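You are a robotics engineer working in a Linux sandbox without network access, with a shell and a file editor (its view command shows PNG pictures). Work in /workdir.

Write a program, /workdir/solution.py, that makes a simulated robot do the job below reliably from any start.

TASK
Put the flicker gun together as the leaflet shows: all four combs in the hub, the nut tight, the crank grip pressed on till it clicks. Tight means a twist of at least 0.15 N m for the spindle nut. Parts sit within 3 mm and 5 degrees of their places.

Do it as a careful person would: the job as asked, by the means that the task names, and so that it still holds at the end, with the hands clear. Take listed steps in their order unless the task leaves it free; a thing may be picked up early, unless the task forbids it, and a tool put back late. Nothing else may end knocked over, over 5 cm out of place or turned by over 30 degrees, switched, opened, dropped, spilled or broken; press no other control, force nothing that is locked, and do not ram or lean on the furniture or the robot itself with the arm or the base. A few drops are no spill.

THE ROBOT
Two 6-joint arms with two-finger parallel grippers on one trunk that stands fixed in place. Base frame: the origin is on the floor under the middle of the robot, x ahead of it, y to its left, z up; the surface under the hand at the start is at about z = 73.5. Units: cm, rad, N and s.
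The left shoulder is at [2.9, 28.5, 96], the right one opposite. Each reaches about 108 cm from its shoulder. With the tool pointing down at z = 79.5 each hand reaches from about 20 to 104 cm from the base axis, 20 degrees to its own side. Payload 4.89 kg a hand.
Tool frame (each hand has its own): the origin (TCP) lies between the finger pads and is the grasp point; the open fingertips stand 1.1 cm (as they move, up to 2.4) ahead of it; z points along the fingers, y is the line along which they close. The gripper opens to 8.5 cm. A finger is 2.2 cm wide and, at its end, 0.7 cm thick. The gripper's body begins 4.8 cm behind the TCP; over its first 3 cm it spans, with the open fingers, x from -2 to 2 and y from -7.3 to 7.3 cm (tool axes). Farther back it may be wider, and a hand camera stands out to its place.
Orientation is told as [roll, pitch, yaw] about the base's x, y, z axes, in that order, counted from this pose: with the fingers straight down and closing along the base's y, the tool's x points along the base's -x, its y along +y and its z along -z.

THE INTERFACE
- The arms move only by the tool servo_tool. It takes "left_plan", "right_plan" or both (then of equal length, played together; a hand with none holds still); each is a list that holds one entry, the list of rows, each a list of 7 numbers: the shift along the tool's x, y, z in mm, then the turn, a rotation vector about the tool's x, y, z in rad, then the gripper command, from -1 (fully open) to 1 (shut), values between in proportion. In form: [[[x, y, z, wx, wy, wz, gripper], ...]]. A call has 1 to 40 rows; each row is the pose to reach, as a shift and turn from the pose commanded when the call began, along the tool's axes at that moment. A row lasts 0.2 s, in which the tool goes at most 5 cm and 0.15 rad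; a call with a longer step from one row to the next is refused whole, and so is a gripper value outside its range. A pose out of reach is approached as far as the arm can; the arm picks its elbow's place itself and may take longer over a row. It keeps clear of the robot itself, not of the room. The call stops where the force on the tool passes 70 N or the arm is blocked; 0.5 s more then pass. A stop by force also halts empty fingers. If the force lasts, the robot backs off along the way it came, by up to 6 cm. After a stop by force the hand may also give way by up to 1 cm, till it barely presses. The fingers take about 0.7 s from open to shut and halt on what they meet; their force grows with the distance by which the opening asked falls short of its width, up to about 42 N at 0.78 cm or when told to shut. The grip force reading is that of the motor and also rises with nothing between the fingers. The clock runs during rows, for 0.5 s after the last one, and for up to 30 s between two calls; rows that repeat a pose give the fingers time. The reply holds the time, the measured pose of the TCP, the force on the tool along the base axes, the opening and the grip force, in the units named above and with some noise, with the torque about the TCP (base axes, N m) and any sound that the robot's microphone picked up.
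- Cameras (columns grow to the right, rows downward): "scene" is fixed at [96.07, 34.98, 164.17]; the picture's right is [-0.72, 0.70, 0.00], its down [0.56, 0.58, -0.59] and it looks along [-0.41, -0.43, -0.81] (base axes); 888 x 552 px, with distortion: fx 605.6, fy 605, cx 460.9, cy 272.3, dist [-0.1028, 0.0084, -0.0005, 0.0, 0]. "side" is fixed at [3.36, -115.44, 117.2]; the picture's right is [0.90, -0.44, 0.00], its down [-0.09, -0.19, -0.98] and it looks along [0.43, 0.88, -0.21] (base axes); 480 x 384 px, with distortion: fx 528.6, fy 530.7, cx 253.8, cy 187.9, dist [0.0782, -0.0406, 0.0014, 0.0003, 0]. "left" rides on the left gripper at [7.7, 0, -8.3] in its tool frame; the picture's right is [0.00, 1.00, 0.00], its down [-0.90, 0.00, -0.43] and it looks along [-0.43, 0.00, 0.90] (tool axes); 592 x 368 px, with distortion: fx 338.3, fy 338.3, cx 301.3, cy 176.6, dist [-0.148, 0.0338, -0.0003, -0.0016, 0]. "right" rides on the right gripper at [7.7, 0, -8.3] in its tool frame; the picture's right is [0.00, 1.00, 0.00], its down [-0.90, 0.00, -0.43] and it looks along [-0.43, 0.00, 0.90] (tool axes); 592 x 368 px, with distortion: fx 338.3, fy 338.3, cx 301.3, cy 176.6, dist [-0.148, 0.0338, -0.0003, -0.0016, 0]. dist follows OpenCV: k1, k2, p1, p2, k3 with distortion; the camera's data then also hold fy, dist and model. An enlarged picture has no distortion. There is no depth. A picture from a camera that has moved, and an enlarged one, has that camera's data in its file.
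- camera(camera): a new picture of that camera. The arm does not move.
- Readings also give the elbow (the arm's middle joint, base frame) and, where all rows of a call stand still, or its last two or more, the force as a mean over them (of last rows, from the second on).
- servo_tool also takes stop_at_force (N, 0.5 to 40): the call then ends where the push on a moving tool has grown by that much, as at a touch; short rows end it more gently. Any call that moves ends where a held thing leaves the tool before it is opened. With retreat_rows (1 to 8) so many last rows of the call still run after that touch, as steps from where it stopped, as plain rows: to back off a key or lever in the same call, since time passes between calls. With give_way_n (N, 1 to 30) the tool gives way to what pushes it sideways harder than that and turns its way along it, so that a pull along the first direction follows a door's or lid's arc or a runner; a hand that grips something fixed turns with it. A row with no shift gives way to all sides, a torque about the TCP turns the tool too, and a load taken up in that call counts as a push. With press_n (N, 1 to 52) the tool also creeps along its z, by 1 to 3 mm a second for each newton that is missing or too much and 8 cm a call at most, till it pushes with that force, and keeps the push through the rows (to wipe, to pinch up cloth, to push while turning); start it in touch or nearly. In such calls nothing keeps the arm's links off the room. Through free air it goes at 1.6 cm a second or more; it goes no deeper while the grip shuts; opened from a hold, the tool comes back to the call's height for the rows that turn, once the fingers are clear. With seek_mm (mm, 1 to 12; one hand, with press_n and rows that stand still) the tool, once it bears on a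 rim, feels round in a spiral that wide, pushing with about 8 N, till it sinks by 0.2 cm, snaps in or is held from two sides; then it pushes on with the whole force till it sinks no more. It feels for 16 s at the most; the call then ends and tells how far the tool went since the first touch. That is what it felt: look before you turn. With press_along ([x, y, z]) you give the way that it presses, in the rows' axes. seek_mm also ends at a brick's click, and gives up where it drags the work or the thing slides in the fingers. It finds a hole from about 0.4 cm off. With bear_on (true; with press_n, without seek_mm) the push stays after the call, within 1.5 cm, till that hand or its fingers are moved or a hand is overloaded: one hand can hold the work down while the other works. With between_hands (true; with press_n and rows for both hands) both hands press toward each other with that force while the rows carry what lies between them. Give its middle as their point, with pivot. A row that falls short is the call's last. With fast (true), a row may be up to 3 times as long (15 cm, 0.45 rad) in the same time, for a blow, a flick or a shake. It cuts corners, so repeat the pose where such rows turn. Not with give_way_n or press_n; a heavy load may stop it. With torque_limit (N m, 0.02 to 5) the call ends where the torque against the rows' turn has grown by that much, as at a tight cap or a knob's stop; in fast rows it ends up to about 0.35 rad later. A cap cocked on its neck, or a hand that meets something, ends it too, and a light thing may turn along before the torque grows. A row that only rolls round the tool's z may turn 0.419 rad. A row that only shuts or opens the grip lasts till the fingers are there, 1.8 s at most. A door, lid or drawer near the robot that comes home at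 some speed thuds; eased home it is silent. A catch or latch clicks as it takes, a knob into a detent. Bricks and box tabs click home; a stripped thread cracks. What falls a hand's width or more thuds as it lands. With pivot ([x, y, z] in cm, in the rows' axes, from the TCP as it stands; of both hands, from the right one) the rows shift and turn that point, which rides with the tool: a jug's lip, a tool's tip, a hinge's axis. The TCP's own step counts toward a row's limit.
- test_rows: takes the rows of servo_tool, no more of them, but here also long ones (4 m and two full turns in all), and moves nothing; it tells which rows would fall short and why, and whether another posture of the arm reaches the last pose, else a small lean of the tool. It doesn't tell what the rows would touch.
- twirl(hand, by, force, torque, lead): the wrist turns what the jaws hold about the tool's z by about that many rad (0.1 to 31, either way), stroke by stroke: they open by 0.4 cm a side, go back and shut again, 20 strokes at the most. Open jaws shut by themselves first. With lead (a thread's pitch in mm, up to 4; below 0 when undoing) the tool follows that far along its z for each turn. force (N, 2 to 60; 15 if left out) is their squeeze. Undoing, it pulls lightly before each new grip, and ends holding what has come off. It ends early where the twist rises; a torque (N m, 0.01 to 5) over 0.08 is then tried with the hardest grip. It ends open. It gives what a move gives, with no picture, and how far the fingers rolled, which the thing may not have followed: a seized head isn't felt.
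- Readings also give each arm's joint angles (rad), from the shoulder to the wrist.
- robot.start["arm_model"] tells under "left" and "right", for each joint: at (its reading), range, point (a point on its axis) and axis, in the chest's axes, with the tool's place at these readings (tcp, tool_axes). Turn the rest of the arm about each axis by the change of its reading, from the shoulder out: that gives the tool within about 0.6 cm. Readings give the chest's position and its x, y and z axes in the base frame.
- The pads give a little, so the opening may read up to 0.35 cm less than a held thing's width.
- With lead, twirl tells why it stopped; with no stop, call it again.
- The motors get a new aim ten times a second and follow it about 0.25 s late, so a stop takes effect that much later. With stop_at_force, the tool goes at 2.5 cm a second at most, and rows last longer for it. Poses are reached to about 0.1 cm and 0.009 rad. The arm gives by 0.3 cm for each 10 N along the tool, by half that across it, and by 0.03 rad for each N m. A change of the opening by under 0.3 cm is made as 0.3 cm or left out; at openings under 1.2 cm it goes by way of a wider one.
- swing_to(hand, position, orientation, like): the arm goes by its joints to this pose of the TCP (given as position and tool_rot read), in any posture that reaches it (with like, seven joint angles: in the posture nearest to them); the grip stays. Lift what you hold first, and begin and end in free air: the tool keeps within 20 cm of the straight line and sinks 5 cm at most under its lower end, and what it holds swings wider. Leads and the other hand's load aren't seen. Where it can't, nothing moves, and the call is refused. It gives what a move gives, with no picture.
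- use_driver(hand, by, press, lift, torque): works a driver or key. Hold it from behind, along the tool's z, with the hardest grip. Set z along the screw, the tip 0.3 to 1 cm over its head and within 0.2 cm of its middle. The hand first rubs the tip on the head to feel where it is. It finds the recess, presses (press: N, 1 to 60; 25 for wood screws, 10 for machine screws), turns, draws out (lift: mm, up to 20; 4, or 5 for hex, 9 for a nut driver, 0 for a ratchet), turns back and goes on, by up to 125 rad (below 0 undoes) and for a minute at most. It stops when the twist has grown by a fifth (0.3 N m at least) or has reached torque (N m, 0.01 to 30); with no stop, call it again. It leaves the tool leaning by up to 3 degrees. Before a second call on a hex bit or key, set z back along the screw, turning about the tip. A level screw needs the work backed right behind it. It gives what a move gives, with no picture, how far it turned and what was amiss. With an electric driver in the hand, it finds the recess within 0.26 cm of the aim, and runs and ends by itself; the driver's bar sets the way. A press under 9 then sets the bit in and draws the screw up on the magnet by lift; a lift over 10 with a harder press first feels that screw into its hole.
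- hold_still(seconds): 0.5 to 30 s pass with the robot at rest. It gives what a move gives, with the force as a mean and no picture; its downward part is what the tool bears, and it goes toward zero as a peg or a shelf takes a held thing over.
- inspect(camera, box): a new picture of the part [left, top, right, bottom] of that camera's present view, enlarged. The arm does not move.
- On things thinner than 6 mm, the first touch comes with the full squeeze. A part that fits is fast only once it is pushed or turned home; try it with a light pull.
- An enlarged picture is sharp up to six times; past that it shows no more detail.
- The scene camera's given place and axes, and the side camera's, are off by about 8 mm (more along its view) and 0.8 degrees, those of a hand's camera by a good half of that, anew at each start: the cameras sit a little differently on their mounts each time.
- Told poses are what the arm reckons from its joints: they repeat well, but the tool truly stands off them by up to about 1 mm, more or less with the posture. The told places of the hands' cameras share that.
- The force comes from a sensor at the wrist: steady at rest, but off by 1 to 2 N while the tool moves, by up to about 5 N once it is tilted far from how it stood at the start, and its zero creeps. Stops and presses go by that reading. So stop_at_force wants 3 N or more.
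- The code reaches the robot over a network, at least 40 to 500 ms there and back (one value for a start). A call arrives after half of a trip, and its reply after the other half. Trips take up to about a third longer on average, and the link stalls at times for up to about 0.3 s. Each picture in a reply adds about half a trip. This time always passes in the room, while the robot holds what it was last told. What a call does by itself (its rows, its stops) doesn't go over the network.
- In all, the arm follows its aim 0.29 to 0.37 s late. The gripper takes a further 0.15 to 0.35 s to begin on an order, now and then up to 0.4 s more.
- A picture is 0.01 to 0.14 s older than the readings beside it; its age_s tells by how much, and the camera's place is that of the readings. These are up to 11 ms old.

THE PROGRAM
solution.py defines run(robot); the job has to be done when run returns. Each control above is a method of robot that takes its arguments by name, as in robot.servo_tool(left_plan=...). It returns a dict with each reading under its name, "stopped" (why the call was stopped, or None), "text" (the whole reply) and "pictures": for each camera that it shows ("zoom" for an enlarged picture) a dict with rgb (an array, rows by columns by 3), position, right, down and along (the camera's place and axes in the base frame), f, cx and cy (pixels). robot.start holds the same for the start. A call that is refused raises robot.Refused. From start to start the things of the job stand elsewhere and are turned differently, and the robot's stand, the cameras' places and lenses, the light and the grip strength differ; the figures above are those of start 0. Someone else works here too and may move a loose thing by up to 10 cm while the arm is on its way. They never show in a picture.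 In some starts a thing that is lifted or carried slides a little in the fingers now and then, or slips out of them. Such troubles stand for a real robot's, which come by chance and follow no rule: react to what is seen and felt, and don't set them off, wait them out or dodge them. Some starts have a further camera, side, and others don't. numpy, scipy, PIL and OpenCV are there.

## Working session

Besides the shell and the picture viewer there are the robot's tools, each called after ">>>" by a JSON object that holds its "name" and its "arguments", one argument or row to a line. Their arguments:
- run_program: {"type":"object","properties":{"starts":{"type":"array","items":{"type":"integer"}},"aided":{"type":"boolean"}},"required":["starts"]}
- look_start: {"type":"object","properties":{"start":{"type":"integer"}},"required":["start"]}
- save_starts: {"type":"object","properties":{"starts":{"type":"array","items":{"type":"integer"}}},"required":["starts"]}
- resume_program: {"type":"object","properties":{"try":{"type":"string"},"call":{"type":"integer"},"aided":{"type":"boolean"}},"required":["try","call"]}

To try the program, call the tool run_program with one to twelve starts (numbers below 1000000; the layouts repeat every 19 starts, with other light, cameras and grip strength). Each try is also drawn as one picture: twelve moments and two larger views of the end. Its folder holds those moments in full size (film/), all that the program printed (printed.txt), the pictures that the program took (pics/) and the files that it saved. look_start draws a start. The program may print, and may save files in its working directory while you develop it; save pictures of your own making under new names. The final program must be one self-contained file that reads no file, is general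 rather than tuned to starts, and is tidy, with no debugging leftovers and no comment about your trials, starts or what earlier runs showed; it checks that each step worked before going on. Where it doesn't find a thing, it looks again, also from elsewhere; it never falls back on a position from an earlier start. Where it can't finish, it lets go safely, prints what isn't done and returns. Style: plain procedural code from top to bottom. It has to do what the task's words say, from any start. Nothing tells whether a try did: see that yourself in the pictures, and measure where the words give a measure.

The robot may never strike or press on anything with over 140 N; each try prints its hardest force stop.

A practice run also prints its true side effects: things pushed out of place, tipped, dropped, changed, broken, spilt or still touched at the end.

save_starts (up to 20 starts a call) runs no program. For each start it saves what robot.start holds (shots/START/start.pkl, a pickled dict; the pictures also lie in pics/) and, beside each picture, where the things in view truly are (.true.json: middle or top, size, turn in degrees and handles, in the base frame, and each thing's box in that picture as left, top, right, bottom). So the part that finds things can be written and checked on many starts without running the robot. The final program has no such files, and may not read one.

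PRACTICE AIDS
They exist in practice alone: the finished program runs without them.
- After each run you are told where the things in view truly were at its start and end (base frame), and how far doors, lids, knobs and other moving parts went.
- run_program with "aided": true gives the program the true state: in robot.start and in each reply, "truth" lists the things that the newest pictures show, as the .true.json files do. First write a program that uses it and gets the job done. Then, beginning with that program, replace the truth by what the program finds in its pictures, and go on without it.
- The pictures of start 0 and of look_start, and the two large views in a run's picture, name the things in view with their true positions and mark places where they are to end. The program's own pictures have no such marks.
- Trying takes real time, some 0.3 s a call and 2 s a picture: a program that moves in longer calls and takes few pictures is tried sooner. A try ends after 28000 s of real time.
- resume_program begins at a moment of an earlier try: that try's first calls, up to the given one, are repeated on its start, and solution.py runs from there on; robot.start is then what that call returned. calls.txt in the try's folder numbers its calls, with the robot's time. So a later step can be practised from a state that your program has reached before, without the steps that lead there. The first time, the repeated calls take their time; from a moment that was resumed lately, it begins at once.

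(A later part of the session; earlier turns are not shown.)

```bash
cd /workdir; cat dev/p1_geom.py dev/p2_fit.py
```

```text
"""Put the flicker gun together: hub, four combs, roller, cover, crank, nut, grip.

Parts are found by fitting wire models to the hand cameras' pictures. Lengths are in cm,
angles in rad, and a pose is a 4 x 4 matrix in the base frame.
"""
from functools import lru_cache

import cv2
import numpy as np
from numpy.linalg import inv, norm
from scipy.spatial import ConvexHull
from scipy.spatial.transform import Rotation

PI = np.pi
UP = np.array([0.0, 0.0, 1.0])


# ---------------------------------------------------------------- poses

def unit(v):
    return v / (norm(v, axis=-1, keepdims=True) + 1e-12)


def wrap(angle, period=2 * PI):
    return (angle + period / 2) % period - period / 2


def frame(point, axes):
    pose = np.eye(4)
    pose[:3, :3], pose[:3, 3] = axes, point
    return pose


def shift(x, y, z):
    return frame([x, y, z], np.eye(3))


def turn(x, y, z):
    return frame([0, 0, 0], Rotation.from_rotvec([x, y, z]).as_matrix())


def turned_about(point, x, y, z):
    return shift(*point) @ turn(x, y, z) @ shift(*-np.asarray(point))


def rotvec(pose):
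    return Rotation.from_matrix(pose[:3, :3]).as_rotvec()


def apply(pose, points):
    return np.asarray(points, float) @ pose[:3, :3].T + pose[:3, 3]


def nudged(pose, twist, about):
    """The pose turned by twist[:3] about a point and shifted by twist[3:]."""
    return shift(*twist[3:]) @ turned_about(about, *twist[:3]) @ pose


def lean_of(axis):
    """The shortest turn that takes the vertical to this axis."""
    return unit(np.cross(UP, axis)) * np.arccos(np.clip(axis[2], -1, 1))


def tilt_of(pose):
    return np.arccos(np.clip(pose[2, 2], -1, 1))


def heading(pose):
    upright = turn(*-lean_of(pose[:3, 2])) @ pose
    return np.arctan2(upright[1, 0], upright[0, 0])


DOWN = turn(0, PI, 0)


def pointing(point, yaw, pitch=0.0):
    """A tool pose with the fingers down."""
    return shift(*point) @ turn(0, 0, yaw) @ turn(0, pitch, 0) @ DOWN


# ---------------------------------------------------------------- wire models
# A model holds edge samples (point, direction, the normals of the two faces that meet there,
# length) and convex hulls that hide what lies behind them.

def circle(radius, x=0.0, y=0.0, sides=40):
    a = np.arange(sides) * 2 * PI / sides
    return np.c_[x + radius * np.cos(a), y + radius * np.sin(a)]


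def rectangle(x0, x1, y0, y1):
    return np.array([[x0, y0], [x1, y0], [x1, y1], [x0, y1]], float)


def square(side):
    return rectangle(-side / 2, side / 2, -side / 2, side / 2)


def at_height(outline, z):
    return np.c_[outline, np.full(len(outline), z)]


def sample_edges(a, b, n1, n2, gap):
    length = norm(b - a, axis=1)
    count = np.ceil(length / gap).astype(int)
    i = np.repeat(np.arange(len(a)), count)
    part = np.concatenate([(np.arange(c) + 0.5) / c for c in count])[:, None]
    n1, n2 = np.broadcast_to(n1, a.shape), np.broadcast_to(n2, a.shape)
    return np.hstack([a[i] + part * (b - a)[i], unit(b - a)[i], n1[i], n2[i], (length / count)[i, None]])


def hull(points):
    return np.unique(np.round(ConvexHull(points).equations, 4), axis=0)


def solid(rings, gap=0.25, foot=True, top=True):
    """A convex body through closed outlines, listed from its foot up."""
    ahead = [np.roll(ring, -1, 0) for ring in rings]
    sides = [unit(np.cross(b - a, above - a)) for a, b, above in zip(rings, ahead, rings[1:])]
    faces = [-UP if foot else sides[0]] + sides + [UP if top else sides[-1]]
    edges = [sample_edges(ring, ahead[k], faces[k], faces[k + 1], gap) for k, ring in enumerate(rings)]
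    edges += [sample_edges(rings[k], rings[k + 1], np.roll(n, 1, 0), n, gap) for k, n in enumerate(sides)]
    return {"edges": np.vstack(edges), "hulls": [hull(np.vstack(rings))]}


def prism(outline, z0, z1, gap=0.25):
    return solid([at_height(outline, z0), at_height(outline, z1)], gap)


def lathe(profile, x=0.0, y=0.0, sides=40, **options):
    return solid([at_height(circle(r, x, y, sides), z) for r, z in profile], **options)


def line(points, normal, gap=0.25):
    """An edge drawn on a face, seen whenever that face is."""
    points, normal = np.asarray(points, float), np.asarray(normal, float)
    return {"edges": sample_edges(points[:-1], points[1:], normal, normal / 2, gap), "hulls": []}


def hole(outline, z, side=1):
    return line(at_height(np.vstack([outline, outline[:1]]), z), side * UP)


def moved_hulls(hulls, pose):
    return [planes @ inv(pose) for planes in hulls]


def moved(model, pose):
    e = model["edges"]
    vectors = [e[:, k:k + 3] @ pose[:3, :3].T for k in (3, 6, 9)]
    return {"edges": np.hstack([apply(pose, e[:, :3]), *vectors, e[:, 12:]]),
            "hulls": moved_hulls(model["hulls"], pose)}


def joined(*models):
    return {"edges": np.vstack([m["edges"] for m in models]), "hulls": sum((m["hulls"] for m in models), [])}


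def drum_outline(radius, half_mouth, depth=11.0):
    reach = np.arctan2(half_mouth, -depth) - np.arccos(radius / np.hypot(depth, half_mouth))
    a = np.linspace(-reach, reach, 40)
    return np.vstack([[-depth, -half_mouth], radius * np.c_[np.cos(a), np.sin(a)], [-depth, half_mouth]])


# Every part has its origin at its foot, on the axis that it is put on by.
ROLLER_PIN, OTHER_PIN, CRANK_PIN = (-6.09, 3.4), (-9.19, -3.8), (6.2, 0.0)
SLOT_RADIUS = 1.52
BOARD_OUTLINE, BOARD_THICKNESS = rectangle(-18, 18, -45, 45), 0.9
HOLDERS = [(x, y) for x in (2.0, 9.5) for y in (-20.5, -32.5)]


def drum_model():
    pins = [lathe([(0.3, 0.3), (0.3, 9.7), (0.15, 10.0)], x, y, 16, gap=0.4) for x, y in (ROLLER_PIN, OTHER_PIN)]
    wall = drum_outline(7.9, 5.6)[[0, 1, 7, 14, 20, 27, 34, 40, 41]]
    panels = [hull(np.vstack([at_height(np.array([a, b]) * k, z) for k in (0.96, 1) for z in (0, 8.8)]))
              for a, b in zip(wall, wall[1:])]
    return joined(line(at_height(drum_outline(7.9, 5.6), 8.9), UP, 0.5),
                  line(at_height(drum_outline(7.59, 5.27), 8.9), UP, 0.5),
                  line([[-11, -5.27, 0.29], [-11, 5.27, 0.29]], UP, 0.4),
                  line([[0.91, -8.1, 7.92], [0.91, -12.52, 7.92], [-0.91, -12.52, 7.92], [-0.91, -8.1, 7.92]], UP),
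                  prism(square(0.97), 0.3, 12.3, 0.3), lathe([(0.3, 12.3), (0.3, 13.4), (0.2, 13.51)], sides=16),
                  *pins, {"edges": np.zeros((0, 13)), "hulls": panels})


def hub_model():
    slot = np.array([[2.49, 0.186], [1.983, 0.186], [1.983, 0.463], [1.058, 0.463]])
    slot = np.vstack([slot, slot[::-1] * [1, -1]])
    quarter = joined(line(at_height(slot, 8.4), UP), line(at_height(slot, 0), -UP),
                     *[line([[2.5, y, 0], [2.5, y, 8.4]], [1, 0, 0], 0.4) for y in (-0.186, 0.186)])
    return joined(lathe([(2.5, 0), (2.5, 8.4)]), hole(square(1.105), 8.4), hole(square(1.105), 0, -1),
                  *[moved(quarter, turn(0, 0, k * PI / 2)) for k in range(4)])


def comb_model():
    return joined(prism(square(0.77), 0, 8.4, 0.2), prism(rectangle(0.39, 1.8, -0.1, 0.1), 0.2, 8.2, 0.4),
                  prism(rectangle(1.8, 4.9, -0.06, 0.06), 0.2, 8.2, 0.4))


def roller_model():
    return joined(lathe([(0.9, 0), (0.9, 8.4)]), hole(circle(0.36), 8.4), hole(circle(0.36), 0, -1))


def cover_model():
    return joined(prism(drum_outline(7.91, 5.6), 0, 0.3, 0.5), lathe([(1.69, 0.3), (1.69, 1.7)]),
                  hole(circle(0.767), 1.7),
                  *[hole(circle(0.383, x, y, 16), 0.3) for x, y in (ROLLER_PIN, OTHER_PIN)])


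def crank_model():
    a, b = np.linspace(-1.522, 1.522, 14), np.linspace(1.522, 2 * PI - 1.522, 18)
    arm = np.vstack([CRANK_PIN + 1.09 * np.c_[np.cos(a), np.sin(a)], 1.39 * np.c_[np.cos(b), np.sin(b)]])
    return joined(prism(arm, 0, 1.0), lathe([(1.34, 1.0), (1.34, 1.8)]), hole(square(1.095), 1.8),
                  hole(square(1.095), 0, -1), lathe([(0.4, 1.0), (0.4, 2.0), (0.255, 2.2)], *CRANK_PIN, 20))


def nut_model():
    return joined(lathe([(0.8, 0), (0.8, 0.5)], top=False), lathe([(1.31, 0.5), (1.31, 1.5), (1.22, 1.6)]),
                  hole(circle(0.333), 1.6), hole(circle(0.333), 0, -1))


def grip_model():
    return joined(lathe([(1.1, 0), (1.1, 1.4)], top=False), hole(circle(0.43), 0, -1),
                  lathe([(1.1, 1.4), (1.55, 3.0), (1.55, 4.3), (1.1, 4.9)], foot=False))


def board_model():
    """The work board with its battens and comb holders; the origin is the middle of its top."""
    battens = [prism(rectangle(x0, x1, y - 0.5, y + 0.5), 0, 0.8, 0.4)
               for x0, x1, y in ((-15, -11, 26), (-15, -11, 31.6), (-3, 9, 22), (-3, 9, 33.2))]
    cheeks = [prism(rectangle(x + dx - 0.4, x + dx + 0.4, y - 4.2, y - 1.2), 0, 2.0, 0.4)
              for x, y in HOLDERS for dx in (-0.55, 0.55)]
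    return joined(line(at_height(np.vstack([BOARD_OUTLINE, BOARD_OUTLINE[0]]), 0), UP, 1.0), *battens, *cheeks)


MODELS = {"drum": drum_model(), "hub": hub_model(), "comb": comb_model(), "roller": roller_model(),
          "cover": cover_model(), "crank": crank_model(), "nut": nut_model(), "grip": grip_model(),
          "board": board_model()}


def fingertip(opening):
    """How far the fingertips stand ahead of the TCP."""
    return np.sqrt(5.715 ** 2 - (opening / 2 - 0.5) ** 2) - 3.24


def box(x0, x1, y0, y1, z0, z1):
    return np.array([[x, y, z] for x in (x0, x1) for y in (y0, y1) for z in (z0, z1)], float)


def gripper_corners(opening):
    """Convex pieces of the hand in the tool frame: six of the fingers, then the body and what it carries."""
    y, tip = opening / 2, fingertip(opening)
    finger = [box(-1.12, 1.12, y, y + 0.8, tip - 3.8, tip),
              np.vstack([box(-0.8, 0.8, y + 0.5, y + 1.3, tip - 1.0, tip - 0.9),
                         box(-1.4, 1.4, y + 0.2, y + 1.8, tip - 4.5, tip - 3.4)]),
              np.vstack([box(-2, 2, y + 0.1, y + 3.1, tip - 5.5, tip - 3.7), box(-2, 2, 0.6, 6.4, -8.5, -7.5)])]
    return finger + [piece * [1, -1, 1] for piece in finger] + [
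        box(-2, 2, -2.6, 2.6, -7.8, -4.8), box(-3.9, 3.9, -4.5, 4.5, -19, -7.0), box(3.9, 10.0, -3.2, 3.2, -13, -7.4),
        box(-6, -3.9, -3, 3, -13.5, -8.5)]


@lru_cache(None)
def gripper_hulls(opening):
    return [hull(piece) for piece in gripper_corners(opening)]


def points_of(name, pose):
    return apply(pose, MODELS[name]["edges"][::5, :3])


# ---------------------------------------------------------------- fitting models to pictures

def project(view, points):
    local = apply(inv(view["camera"]), points)
    return local[..., :2] / np.maximum(local[..., 2:], 0.1) * view["f"] + view["centre"]


def point_at(view, pixel, z):
    """Where the ray through a pixel meets the height z."""
    eye = view["camera"][:3, 3]
    ray = view["camera"][:3, :3] @ np.append((np.asarray(pixel) - view["centre"]) / view["f"], 1)
    return eye + ray * (z - eye[2]) / ray[2]


def hidden(points, eye, hulls):
    covered = np.zeros(len(points), bool)
    for planes in hulls:
        here = points @ planes[:, :3].T + planes[:, 3] + 0.03
        there = planes[:, :3] @ eye + planes[:, 3] + 0.03
        crossing = here / (here - there + 1e-12)
        enters = np.where(here > there, crossing, 0).max(1)
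        leaves = np.where(here > there, 1, crossing).min(1)
        covered |= np.maximum(enters, 0) < np.minimum(leaves, 1)
    return covered


def visible_edges(model, pose, view):
    """The model's edge samples that show in the view: points, pixels, normals and lengths in pixels."""
    edges, eye = model["edges"], view["camera"][:3, 3]
    own_eye = apply(inv(pose), eye)
    sight = own_eye - edges[:, :3]
    first, second = (sight * edges[:, 6:9]).sum(1) > 0, (sight * edges[:, 9:12]).sum(1) > 0
    sharp = (edges[:, 6:9] * edges[:, 9:12]).sum(1) < 0.75
    edges = edges[(first ^ second) | (first & second & sharp)]
    pixels = project(view, apply(pose, edges[:, :3]))
    edges = edges[((pixels > 4) & (pixels < view["size"] - 5)).all(1)]
    edges = edges[~hidden(edges[:, :3], own_eye, model["hulls"])]
    edges = edges[~hidden(apply(pose, edges[:, :3]), eye, view["blockers"])]
    points = apply(pose, edges[:, :3])
    pixels = project(view, points)
    run = project(view, apply(pose, edges[:, :3] + 0.01 * edges[:, 3:6])) - pixels
    return points, pixels, unit(run)[:, ::-1] * [1, -1], norm(run, axis=1) * 100 * edges[:, 12]


def add_gradients(view):
    smooth = cv2.GaussianBlur(np.sqrt(view["rgb"].astype(np.float32) + 8), (0, 0), view["blur"])
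    view["gx"] = cv2.Sobel(smooth, cv2.CV_32F, 1, 0, scale=1 / 8)
    view["gy"] = cv2.Sobel(smooth, cv2.CV_32F, 0, 1, scale=1 / 8)
    view["noise"] = max(float(np.percentile(norm(view["gx"], axis=2), 40)), 0.01)


def nearest_edges(view, pixels, normals, reach):
    """For each pixel the offset along its normal to a picture edge that runs its way, and how clear that is."""
    steps = np.arange(-reach - 1, reach + 2.0)
    probes = (pixels[:, None] + steps[:, None] * normals[:, None]).astype(np.float32)
    gx, gy = (cv2.remap(view[g], probes[..., 0], probes[..., 1], cv2.INTER_LINEAR) for g in ("gx", "gy"))
    nx, ny = normals[:, None, :1], normals[:, None, 1:]
    across, along = norm(gx * nx + gy * ny, axis=2), norm(gx * ny - gy * nx, axis=2)
    before, peak, after = across[:, :-2], across[:, 1:-1], across[:, 2:]
    is_edge = (peak >= before) & (peak > after) & (along[:, 1:-1] < 0.45 * peak)
    clear = is_edge * peak ** 2 / (peak ** 2 + (3 * view["noise"]) ** 2)
    best = np.arange(len(pixels)), (clear * peak ** 0.25 * np.exp(-(steps[1:-1] / reach) ** 2)).argmax(1)
    fine = 0.5 * (before - after)[best] / np.minimum((before - 2 * peak + after)[best], -1e-9)
    return steps[1:-1][best[1]] + fine * is_edge[best], clear[best]


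def edge_equations(model, pose, view, reach):
    """Edge points, how their pixels move along the normals per cm, the offsets found, and weights."""
    points, pixels, normals, lengths = visible_edges(model, pose, view)
    if not len(points):
        return points, points, lengths, lengths
    offsets, clear = nearest_edges(view, pixels, normals, reach)
    local = apply(inv(view["camera"]), points)
    slope = np.c_[normals, -(normals * local[:, :2]).sum(1) / local[:, 2]] * view["f"] / local[:, 2:]
    return points, slope @ view["camera"][:3, :3].T, offsets, clear * np.minimum(lengths / 5, 1)


def robust_solution(rows, offsets, weights, reach, stiffness, pull):
    step = np.zeros(rows.shape[1])
    for scale in np.geomspace(reach, max(0.7, reach / 5), 6):
        w = weights / (1 + ((rows @ step - offsets) / scale) ** 2) ** 2
        step = np.linalg.solve(rows.T @ (rows * w[:, None]) + np.diag(stiffness),
                               rows.T @ (w * offsets) + stiffness * pull)
    return step


def middle(model):
    return (model["edges"][:, :3].min(0) + model["edges"][:, :3].max(0)) / 2


FREE = np.array([0.3, 0.3, 0.3, 1.0, 1.0, 1.0])
LEVEL = np.array([1e-5, 1e-5, 0.3, 1.0, 1.0, 1.0])
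TIGHT = np.array([0.002, 0.002, 0.002, 0.01, 0.01, 0.01])


def refine(model, pose, views, leeway=FREE, reaches=(10, 6, 4, 3)):
    """Move the model onto the edges in the views; leeway is its freedom to turn and shift."""
    gone = np.zeros(6)
    for reach in reaches:
        centre = apply(pose, middle(model))
        found = [edge_equations(model, pose, view, reach) for view in views]
        points, slopes, offsets, weights = (np.concatenate(column) for column in zip(*found))
        rows = np.c_[np.cross(points - centre, slopes), slopes]
        step = robust_solution(rows, offsets, weights, reach, 4 / leeway ** 2, -gone)
        gone += step
        pose = nudged(pose, step, centre)
    return pose


def support(model, pose, view):
    """The share of the model's visible edges that the picture bears out."""
    _, pixels, normals, lengths = visible_edges(model, pose, view)
    if lengths.sum() < 60:
        return 0.0
    offsets, clear = nearest_edges(view, pixels, normals, 3)
    return float((lengths * clear * np.exp(-(offsets / (2 * view["blur"])) ** 2)).sum() / lengths.sum())


def edge_maps(view, cell):
    """Edge strength in twelve directions, pooled over cells of that many pixels."""
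    if ("maps", cell) not in view:
        gx, gy = view["gx"], view["gy"]
        xx, xy, yy = ((a * b).sum(2) for a, b in ((gx, gx), (gx, gy), (gy, gy)))
        maps = []
        for a in np.arange(12) * PI / 12:
            across = xx * np.cos(a) ** 2 + xy * np.sin(2 * a) + yy * np.sin(a) ** 2
            aligned = np.maximum(across - 7 * (xx + yy - across), 0) / (xx + yy + (4 * view["noise"]) ** 2)
            pooled = cv2.dilate(cv2.blur(aligned.astype(np.float32), (3, 3)), np.ones((cell + 1, cell + 1)))
            maps.append(cv2.GaussianBlur(pooled[cell // 2::cell, cell // 2::cell], (0, 0), 0.6))
        view["maps", cell] = np.array(maps) - 0.6 * np.mean(maps, 0)
    return view["maps", cell]


def slide_scores(model, pose, view, cells, cell):
    """How well the model's edges match for each shift in the picture of up to so many cells."""
    _, pixels, normals, lengths = visible_edges(model, pose, view)
    if lengths.sum() < 40:
        return np.zeros((2 * cells + 1,) * 2)
    chosen = np.searchsorted(np.cumsum(lengths), (np.arange(120) + 0.5) / 120 * lengths.sum())
    direction = np.round(np.arctan2(normals[chosen, 1], normals[chosen, 0]) * 12 / PI).astype(int) % 12
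    column, row = (pixels[chosen] // cell).astype(int).T
    padded = np.pad(edge_maps(view, cell), [(0, 0), (cells, cells + 1), (cells, cells + 1)])
    windows = np.lib.stride_tricks.sliding_window_view(padded, (2 * cells + 1,) * 2, (1, 2))
    return windows[direction, row, column].mean(0)


def best_support(model, poses, views):
    supports = [np.mean([support(model, pose, view) for view in views]) for pose in poses]
    return poses[int(np.argmax(supports))], max(supports)


def match(model, guesses, views, span, leeway=FREE, keep=6):
    """The best pose near any of the guesses, and its support; span is how far to search in x, y and z."""
    cell, ranked = 6, []
    centre = np.mean([apply(guess, middle(model)) for guess in guesses], 0)
    step = max(min(cell * norm(centre - view["camera"][:3, 3]) / view["f"] for view in views), max(span) / 25)
    grid = np.stack(np.meshgrid(*[np.arange(-(s // step), s // step + 1) * step for s in span]), -1).reshape(-1, 3)
    slides = [np.clip(np.round((project(view, centre + grid) - project(view, centre)) / cell), -50, 50).astype(int)
              for view in views]
    for guess in guesses:
        scores = -0.02 * (grid ** 2).sum(1) / (max(span) + step) ** 2
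        for view, slide in zip(views, slides):
            cells = np.abs(slide).max()
            scores += slide_scores(model, guess, view, cells, cell)[slide[:, 1] + cells, slide[:, 0] + cells]
        ranked.append((scores.max(), shift(*grid[scores.argmax()]) @ guess))
    ranked.sort(key=lambda entry: -entry[0])
    return best_support(model, [refine(model, pose, views, leeway, (16, 10, 6, 4, 3)) for _, pose in ranked[:keep]], views)
```

```bash
cd /workdir; cat dev/p3_arm.py dev/p4_plan.py
```

```text
# ---------------------------------------------------------------- the arms and their cameras

SIDE = {"left": 1, "right": -1}
FULL_OPENING = 8.52
MAX_STRETCH, MAX_ROLL, MAX_TILT = 81.0, 3.0, 1.1
CAMERA_PITCH = 0.445
CAMERA = frame([7.7, 0, -8.3], np.array([[0, -np.cos(CAMERA_PITCH), -np.sin(CAMERA_PITCH)], [1, 0, 0],
                                         [0, -np.sin(CAMERA_PITCH), np.cos(CAMERA_PITCH)]]))
TABLE = 73.5
state = {}


class Trouble(Exception):
    """A step didn't work; the text says what was seen or felt."""


def call(control, **arguments):
    reply = getattr(state["robot"], control)(**arguments)
    if "left_position" in reply:
        state["reply"] = reply
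    return reply


def reading(hand, name):
    return np.array(state["reply"][f"{hand}_{name}"], float)


def tool_pose(hand):
    axes = Rotation.from_euler("xyz", reading(hand, "tool_rot")).as_matrix()
    return frame(reading(hand, "position"), axes) @ DOWN


def wrist(hand, point, direction):
    """For a TCP and the way the fingers point: the arm's stretch, the wrist's outward axis and its joints' places."""
    last = point - 24.2 * direction
    x, y, _ = np.moveaxis(last - state[hand]["shoulder"], -1, 0)
    bearing = np.arctan2(y, x) + SIDE[hand] * np.arcsin(np.minimum(13.4 / np.hypot(x, y), 1))
    across = np.stack([-np.sin(bearing), np.cos(bearing), 0 * bearing], -1)
    outward = unit(np.cross(direction, across))
    first = last - 10 * outward + SIDE[hand] * 13.4 * across
    return norm(first - state[hand]["shoulder"], axis=-1), outward, np.stack([first, last - 10 * outward, last], -2)


def wrist_roll(hand, tool):
    outward = wrist(hand, tool[..., :3, 3], tool[..., :3, 2])[1]
    return np.arctan2((outward * tool[..., :3, 1]).sum(-1), -(outward * tool[..., :3, 0]).sum(-1))


def strain(hand, tools):
    """How awkward each of these tool poses is for the arm; infinite where the arm can't take it."""
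    stretch, _, joints = wrist(hand, tools[..., :3, 3], tools[..., :3, 2])
    roll, tilt = wrist_roll(hand, tools), np.arccos(np.clip(-tools[..., 2, 2], -1, 1))
    possible = ((stretch < MAX_STRETCH) & (stretch > 18) & (np.abs(roll) < MAX_ROLL) & (tilt < MAX_TILT)
                & (joints[..., 1:, 0].min(-1) > 17) & (joints[..., 2].min(-1) > TABLE + 9))
    cost = (tilt / 0.6) ** 2 + (np.maximum(stretch - 77, 0) / 6) ** 2 + 0.2 * (roll / MAX_ROLL) ** 2
    return np.where(possible, cost, np.inf)


def posed(hand, point, lean, roll):
    """The tool pose with this lean and wrist roll, leaned outward as much more as it takes to reach the point."""
    for _ in range(120):
        direction = -turn(*lean)[:3, 2]
        stretch, outward, _ = wrist(hand, point, direction)
        if stretch < MAX_STRETCH + 0.3:
            break
        lean = lean + 0.005 * unit(np.cross(outward, UP))
    x = -outward * np.cos(roll) - np.cross(direction, outward) * np.sin(roll)
    return frame(point, np.c_[x, np.cross(direction, x), direction])


def path(hand, start, goal, step):
    """Tool poses on the line from start to goal; the wrist turns the way that stays inside its range."""
    ends = np.array([[*pose[:3, 3], *lean_of(-pose[:3, 2]), wrist_roll(hand, pose)] for pose in (start, goal)])
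    count = int(norm(goal[:3, 3] - start[:3, 3]) / step) + 1
    while True:
        poses = [posed(hand, p[:3], p[3:6], p[6]) for p in np.linspace(*ends, count + 1)[1:]]
        widest = max(norm(rotvec(inv(a) @ b)) for a, b in zip([start] + poses, poses))
        if widest < 0.135 or count > 80:
            return poses
        count = int(count * widest / 0.13) + 1


def rows_for(hand, start, poses):
    steps = [inv(start) @ pose for pose in poses]
    return [[[*map(float, 10 * s[:3, 3]), *map(float, rotvec(s)), state[hand]["grip"]] for s in steps]]


def follow(hand, poses, **options):
    """Play the poses in as many calls as they take, and give the last reply."""
    start = tool_pose(hand)
    while poses:
        turned = np.cumsum([norm(rotvec(inv(a) @ b)) for a, b in zip([start] + poses, poses)])
        count = min(int((turned < 2.9).sum()), 40)
        reply = call("servo_tool", **{hand + "_plan": rows_for(hand, start, poses[:count])}, **options)
        if reply["stopped"]:
            break
        start, poses = poses[count - 1], poses[count:]
    return reply


def move(hand, goal, step=3.5, **options):
    return follow(hand, path(hand, tool_pose(hand), goal, step), **options)


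def move_by(hand, offset, step=1.5, **options):
    return move(hand, shift(*offset) @ tool_pose(hand), step, **options)


def set_opening(hand, opening):
    grip = float(np.clip(1 - 2 * opening / FULL_OPENING, -1, 1))
    if grip != state[hand]["grip"]:
        state[hand]["grip"] = grip
        follow(hand, [tool_pose(hand)])
    return float(reading(hand, "width"))


def hand_points(hand):
    """Corners of the hand and points of what it holds, in the tool frame."""
    points = np.vstack(gripper_corners(float(reading(hand, "width"))))
    held = state[hand]["held"]
    return np.vstack([points, points_of(held["name"], held["pose"])]) if held else points


def travel(hand, goal):
    """Go to the goal with the hand and its load above everything on the table on the way."""
    start, points = tool_pose(hand), hand_points(hand)
    hang = max(pose[2, 3] - apply(pose, points)[:, 2].min() for pose in [start] + path(hand, start, goal, 10))
    poses = [start]
    for end in (start, goal):
        above = shift(0, 0, max(state["ceiling"] + hang - end[2, 3], 0)) @ end
        poses += path(hand, poses[-1], above, 3.5)
    reply = follow(hand, poses[1:] + poses[-1:])
    if not reply["stopped"] and above[2, 3] > goal[2, 3] + 0.1:
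        reply = move(hand, goal, 1.0, stop_at_force=12)
    miss = norm(reading(hand, "position") - goal[:3, 3])
    if reply["stopped"] or miss > 1.5:
        raise Trouble(f"the {hand} arm stopped {miss:.1f} cm short of its goal: {reply['stopped']}")


def park(hand):
    rest = posed(hand, np.array([42.0, 56 * SIDE[hand], 108]), np.zeros(3), 0)
    if norm(reading(hand, "position") - rest[:3, 3]) > 3:
        travel(hand, rest)


def use(hand):
    """Make room for this hand."""
    for other in SIDE:
        if other != hand:
            park(other)


def settle(hand, goal, point=(0, 0, 0), within=0.03):
    """Correct the pose until a point of the tool frame is at its goal sideways."""
    for _ in range(5):
        now = tool_pose(hand)
        miss = apply(goal, point) - apply(now, point)
        angle = norm(rotvec(inv(now) @ goal))
        if norm(miss[:2]) < within and abs(miss[2]) < 0.12 and angle < 0.009:
            break
        move(hand, goal if angle >= 0.009 else shift(*miss) @ now)


def look(hand, points, margin=0.0):
    """An enlarged picture that frames the points, with the margin in cm around them."""
    lens = state[hand]["lens"]
    size = np.array(lens["rgb"].shape[1::-1])
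    local = apply(inv(tool_pose(hand) @ state[hand]["mount"]), np.reshape(points, (-1, 3)))
    depth = np.maximum(local[:, 2:], 1)
    rays = np.clip(local[:, :2] / depth, -1.1, 1.1)
    r2 = (rays ** 2).sum(1, keepdims=True)
    k1, k2 = lens["dist"][:2]
    pixels = rays * (1 + k1 * r2 + k2 * r2 ** 2) * lens["f"] + [lens["cx"], lens["cy"]]
    rim = margin * lens["f"] / depth
    low, high = np.clip((pixels - rim).min(0), 0, size), np.clip((pixels + rim).max(0), 0, size)
    half = np.clip(((high - low) / size).max(), 0.2, 1) * size / 2
    centre = np.clip((low + high) / 2, half, size - half)
    box = [int(round(v)) for v in (*(centre - half), *(centre + half))]
    picture = call("inspect", camera=hand, box=box)["pictures"]["zoom"]
    axes = Rotation.from_matrix(np.array([picture["right"], picture["down"], picture["along"]]).T).as_matrix()
    tool = frame(picture["position"], axes) @ inv(CAMERA)
    view = {"rgb": picture["rgb"], "size": np.array(picture["rgb"].shape[1::-1]), "f": picture["f"],
            "centre": np.array([picture["cx"], picture["cy"]]), "tool": tool, "blur": 1.0,
            "camera": tool @ state[hand]["mount"],
            "blockers": moved_hulls(gripper_hulls(round(float(reading(hand, "width")), 1))[:6], tool)}
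    add_gradients(view)
    return view


def behind(view, things):
    """The view, with these things taken to hide what lies behind them."""
    hulls = [planes for thing in things for planes in moved_hulls(MODELS[thing["name"]]["hulls"], thing["pose"])]
    return {**view, "blockers": view["blockers"] + hulls}


def viewpoint(point, distance, yaw, slant):
    """The tool pose whose camera looks at the point from that far, slanted from the vertical."""
    tool = pointing(point, yaw, CAMERA_PITCH - slant)
    return shift(*(point - apply(tool @ CAMERA, [0, 0, distance]))) @ tool


# ---------------------------------------------------------------- choosing grasps and viewpoints
# A thing is a dict with its name and pose. The parts fitted so far have their poses in the drum's frame.

def gun_parts():
    fitted = [{"name": part["name"], "pose": state["drum"] @ part["pose"]} for part in state["fitted"]]
    return [{"name": "drum", "pose": state["drum"]}] + fitted


def other_things(thing):
    return gun_parts() + [other for other in state["loose"] if other is not thing]


def centre_of(thing):
    return apply(thing["pose"], middle(MODELS[thing["name"]]))


def floor_under(points, margin=0.15):
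    on_board = (np.abs(apply(inv(state["board"]), points)[..., :2]) < BOARD_OUTLINE[2] + margin).all(-1)
    return state["board"][2, 3] - BOARD_THICKNESS * ~on_board


def obstacles(things):
    """Points that fill the things, the board's fittings, whatever was bumped into, and the leaflet's place."""
    fittings = MODELS["board"]["edges"][:, :3]
    points = np.vstack([apply(thing["pose"], MODELS[thing["name"]]["edges"][:, :3]) for thing in things]
                       + [apply(state["board"], fittings[fittings[:, 2] > 0.1])] + state["felt"])
    points = points[np.argsort(-points[:, 2])]
    tops = points[np.unique(np.round(points[:, :2] / 0.3), axis=0, return_index=True)[1]]
    columns = np.vstack([tops - depth * UP for depth in range(18)])
    leaflet = [[20 + x, y, 1.5 * x] for x in np.arange(0, 19, 1.5) for y in range(-45, 46, 3)]
    return np.vstack([columns[columns[:, 2] > state["board"][2, 3] - 0.5], apply(state["board"], leaflet)])


def gap(points, hulls):
    return min((points @ planes[:, :3].T + planes[:, 3]).max(1).min(initial=9) for planes in hulls)


def crowding(hand, tool, openings, cloud, least=0.2):
    """How tight it is for the hand at this pose; infinite where it would touch something."""
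    corners = apply(tool, np.vstack([piece for opening in openings for piece in gripper_corners(opening)]))
    if (corners[:, 2] - floor_under(corners)).min() < least - 0.05:
        return np.inf
    local = apply(inv(tool), cloud)
    local = local[(np.abs(local - [2, 0, -8]) < [11, 10, 13]).all(1)]
    joints = wrist(hand, tool[:3, 3], tool[:3, 2])[2]
    room = min(*(gap(local, gripper_hulls(opening)) for opening in openings),
               norm(cloud[::4, None] - joints, axis=2).min() - 8.5)
    return np.inf if room < least else 0.8 * max(1 + least - room, 0) ** 2


# For each part: its width between the pads, the opening to take it with, the lowest place on it for a
# fingertip, the steepest pitch of the hand on it, and the holds, best first. A hold is the point (x, z)
# that the fingers close on and how far their tips pass it.
GRASPS = {"hub": (5.0, 6.6, 0, 1.1, [(0, 7.0, 1.1), (0, 7.3, 0.6)]),
          "comb": (0.2, 2.0, 0, 0.55, [(2.4, 7.2, 1.2), (3.1, 7.5, 0.9), (3.7, 7.7, 0.7)]),
          "roller": (1.8, 3.4, 0, 1.1, [(0, 7.2, 1.2), (0, 6.5, 0.2)]),
          "cover": (3.15, 5.2, 0.45, 0.3, [(0, 1.2, 0.65), (0, 1.2, 0.45)]),
          "crank": (2.7, 4.4, 0.1, 0.4, [(0, 0.9, 0.6), (1.8, 0.7, 0.4), (0, 1.2, 0.3)]),
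          "nut": (2.6, 4.2, 0.1, 1.1, [(0, 1.1, 0.65), (0, 1.1, 0.4), (0, 1.2, 0.25)]),
          "grip": (3.1, 4.7, 0, 1.1, [(0, 3.7, 1.1), (0, 3.7, 0.75), (0, 3.8, 0.4)])}


@lru_cache(None)
def holds_on(name):
    """Tool poses in the part's frame, closing along its y, that leave the part itself clear; and their costs."""
    width, opening, lowest, steepest, holds = GRASPS[name]
    poses, costs = [], []
    for rank, (x, z, depth) in enumerate(holds):
        for pitch in 0.09 * np.arange(-(steepest // 0.09), steepest // 0.09 + 1):
            for yaw in (0, PI) if name in ("comb", "crank") else (0,):
                pose = pointing([x, 0, z], yaw, pitch) @ shift(0, 0, depth - fingertip(width))
                body = apply(inv(pose), MODELS[name]["edges"][:, :3])
                if (apply(pose, gripper_corners(width)[0])[:, 2].min() > lowest
                        and gap(body, gripper_hulls(opening)) > 0.25):
                    poses.append(pose)
                    costs.append(0.5 * rank + (3.0 if name == "comb" and yaw else 0))
    return np.array(poses), np.array(costs)


def grasps_on(thing):
    poses, costs = holds_on(thing["name"])
    if thing["name"] in ("comb", "crank"):
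        return poses, costs
    upward = thing["pose"][2, :3]
    angles = np.arctan2(upward[1], upward[0]) + np.arange(24) * PI / 12
    if thing["name"] == "cover":
        angles = (np.arange(8) + 0.5) * PI / 4
    return np.concatenate([turn(0, 0, angle) @ poses for angle in angles]), np.tile(costs, len(angles))


def end_for_end(thing):
    return thing["pose"] @ turned_about([0, 0, middle(MODELS[thing["name"]])[2]], PI, 0, 0)


def plan(thing, others, seats, rise, favourite, square_on=False):
    """The easiest way to move the thing to one of the seats, coming down on it from rise above; or None."""
    width, opening = GRASPS[thing["name"]][:2]
    grasps, costs = grasps_on(thing)
    picks, puts = thing["pose"] @ grasps, np.array(seats)[:, None] @ grasps
    costs = costs + np.where(np.abs(picks[:, 2, 1]) > 0.45, np.inf, 8 * picks[:, 2, 1] ** 2 * (tilt_of(thing["pose"]) > 0.6))
    if square_on:
        costs = np.where(grasps[:, 2, 2] < -0.9999, costs, np.inf)
    cloud, best, least = obstacles(others), None, np.inf
    for hand in sorted(SIDE, key=lambda side: side != favourite):
        totals = (costs + 0.6 * (hand != favourite) + strain(hand, shift(0, 0, 2) @ picks)
                  + strain(hand, shift(0, 0, rise) @ puts))
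        at_pick, looked_at = {}, 0
        for index in np.argsort(totals, axis=None):
            seat, grasp = np.unravel_index(index, totals.shape)
            if totals[seat, grasp] >= least or looked_at > 600:
                break
            if grasp not in at_pick:
                at_pick[grasp] = crowding(hand, picks[grasp], (width, opening), cloud)
            total = totals[seat, grasp] + at_pick[grasp]
            if total < least:
                looked_at += 1
                total += 0.5 * crowding(hand, puts[seat, grasp], (width, width + 1.1), cloud)
            if total < least:
                best, least = {"cost": total, "hand": hand, "grasp": grasps[grasp], "seat": int(seat), "pose": thing["pose"]}, total
    return best


def plan_either_end(thing, seats, rise, favourite, square_on=False):
    poses = [thing["pose"]] + ([end_for_end(thing)] if thing["name"] in ("hub", "comb", "roller") else [])
    plans = [plan({"name": thing["name"], "pose": pose}, other_things(thing), seats, rise, favourite, square_on) for pose in poses]
    return min((found for found in plans if found), key=lambda found: found["cost"], default=None)


def viewpoints(hand, points, distance, slants, things):
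    """Tool poses, well apart, from which the camera has a clear view of the points."""
    centre, cloud, chosen = points.mean(0), obstacles(things), []
    hulls = behind({"blockers": []}, things)["blockers"]
    choices = [(yaw, slant, far) for yaw in np.arange(16) * PI / 8 for slant in (0.15, 0.3, 0.45, 0.6, 0.75, 0.9)
               for far in (1, 1.25, 1.6)]
    tools = np.array([viewpoint(centre, distance * far, yaw, slant) for yaw, slant, far in choices])
    _, slant, far = np.transpose(choices)
    effort = strain(hand, tools) + 3 * (far - 1) + 0.1 * np.abs(wrist_roll(hand, tools) - wrist_roll(hand, tool_pose(hand)))
    for wanted in slants:
        costs = effort + 8 * (slant - wanted) ** 2
        for tool in chosen:
            apart = Rotation.from_matrix((inv(tool) @ tools)[:, :3, :3]).magnitude()
            costs = costs + 2 * np.maximum(1.6 - apart, 0) ** 2
        best, least = None, np.inf
        for index in np.argsort(costs):
            if costs[index] >= least:
                break
            cost = costs[index] + crowding(hand, tools[index], (FULL_OPENING,), cloud, 2.0)
            if cost < least:
                cost += 6 * hidden(points[::len(points) // 30 + 1], (tools[index] @ CAMERA)[:3, 3], hulls).mean()
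            if cost < least:
                best, least = tools[index], cost
        if best is None:
            raise Trouble(f"the {hand} camera can't be brought to look at {centre.round()}")
        chosen.append(best)
    return chosen


def nearer_hand(point):
    return min(SIDE, key=lambda hand: norm(point - state[hand]["shoulder"]))
```

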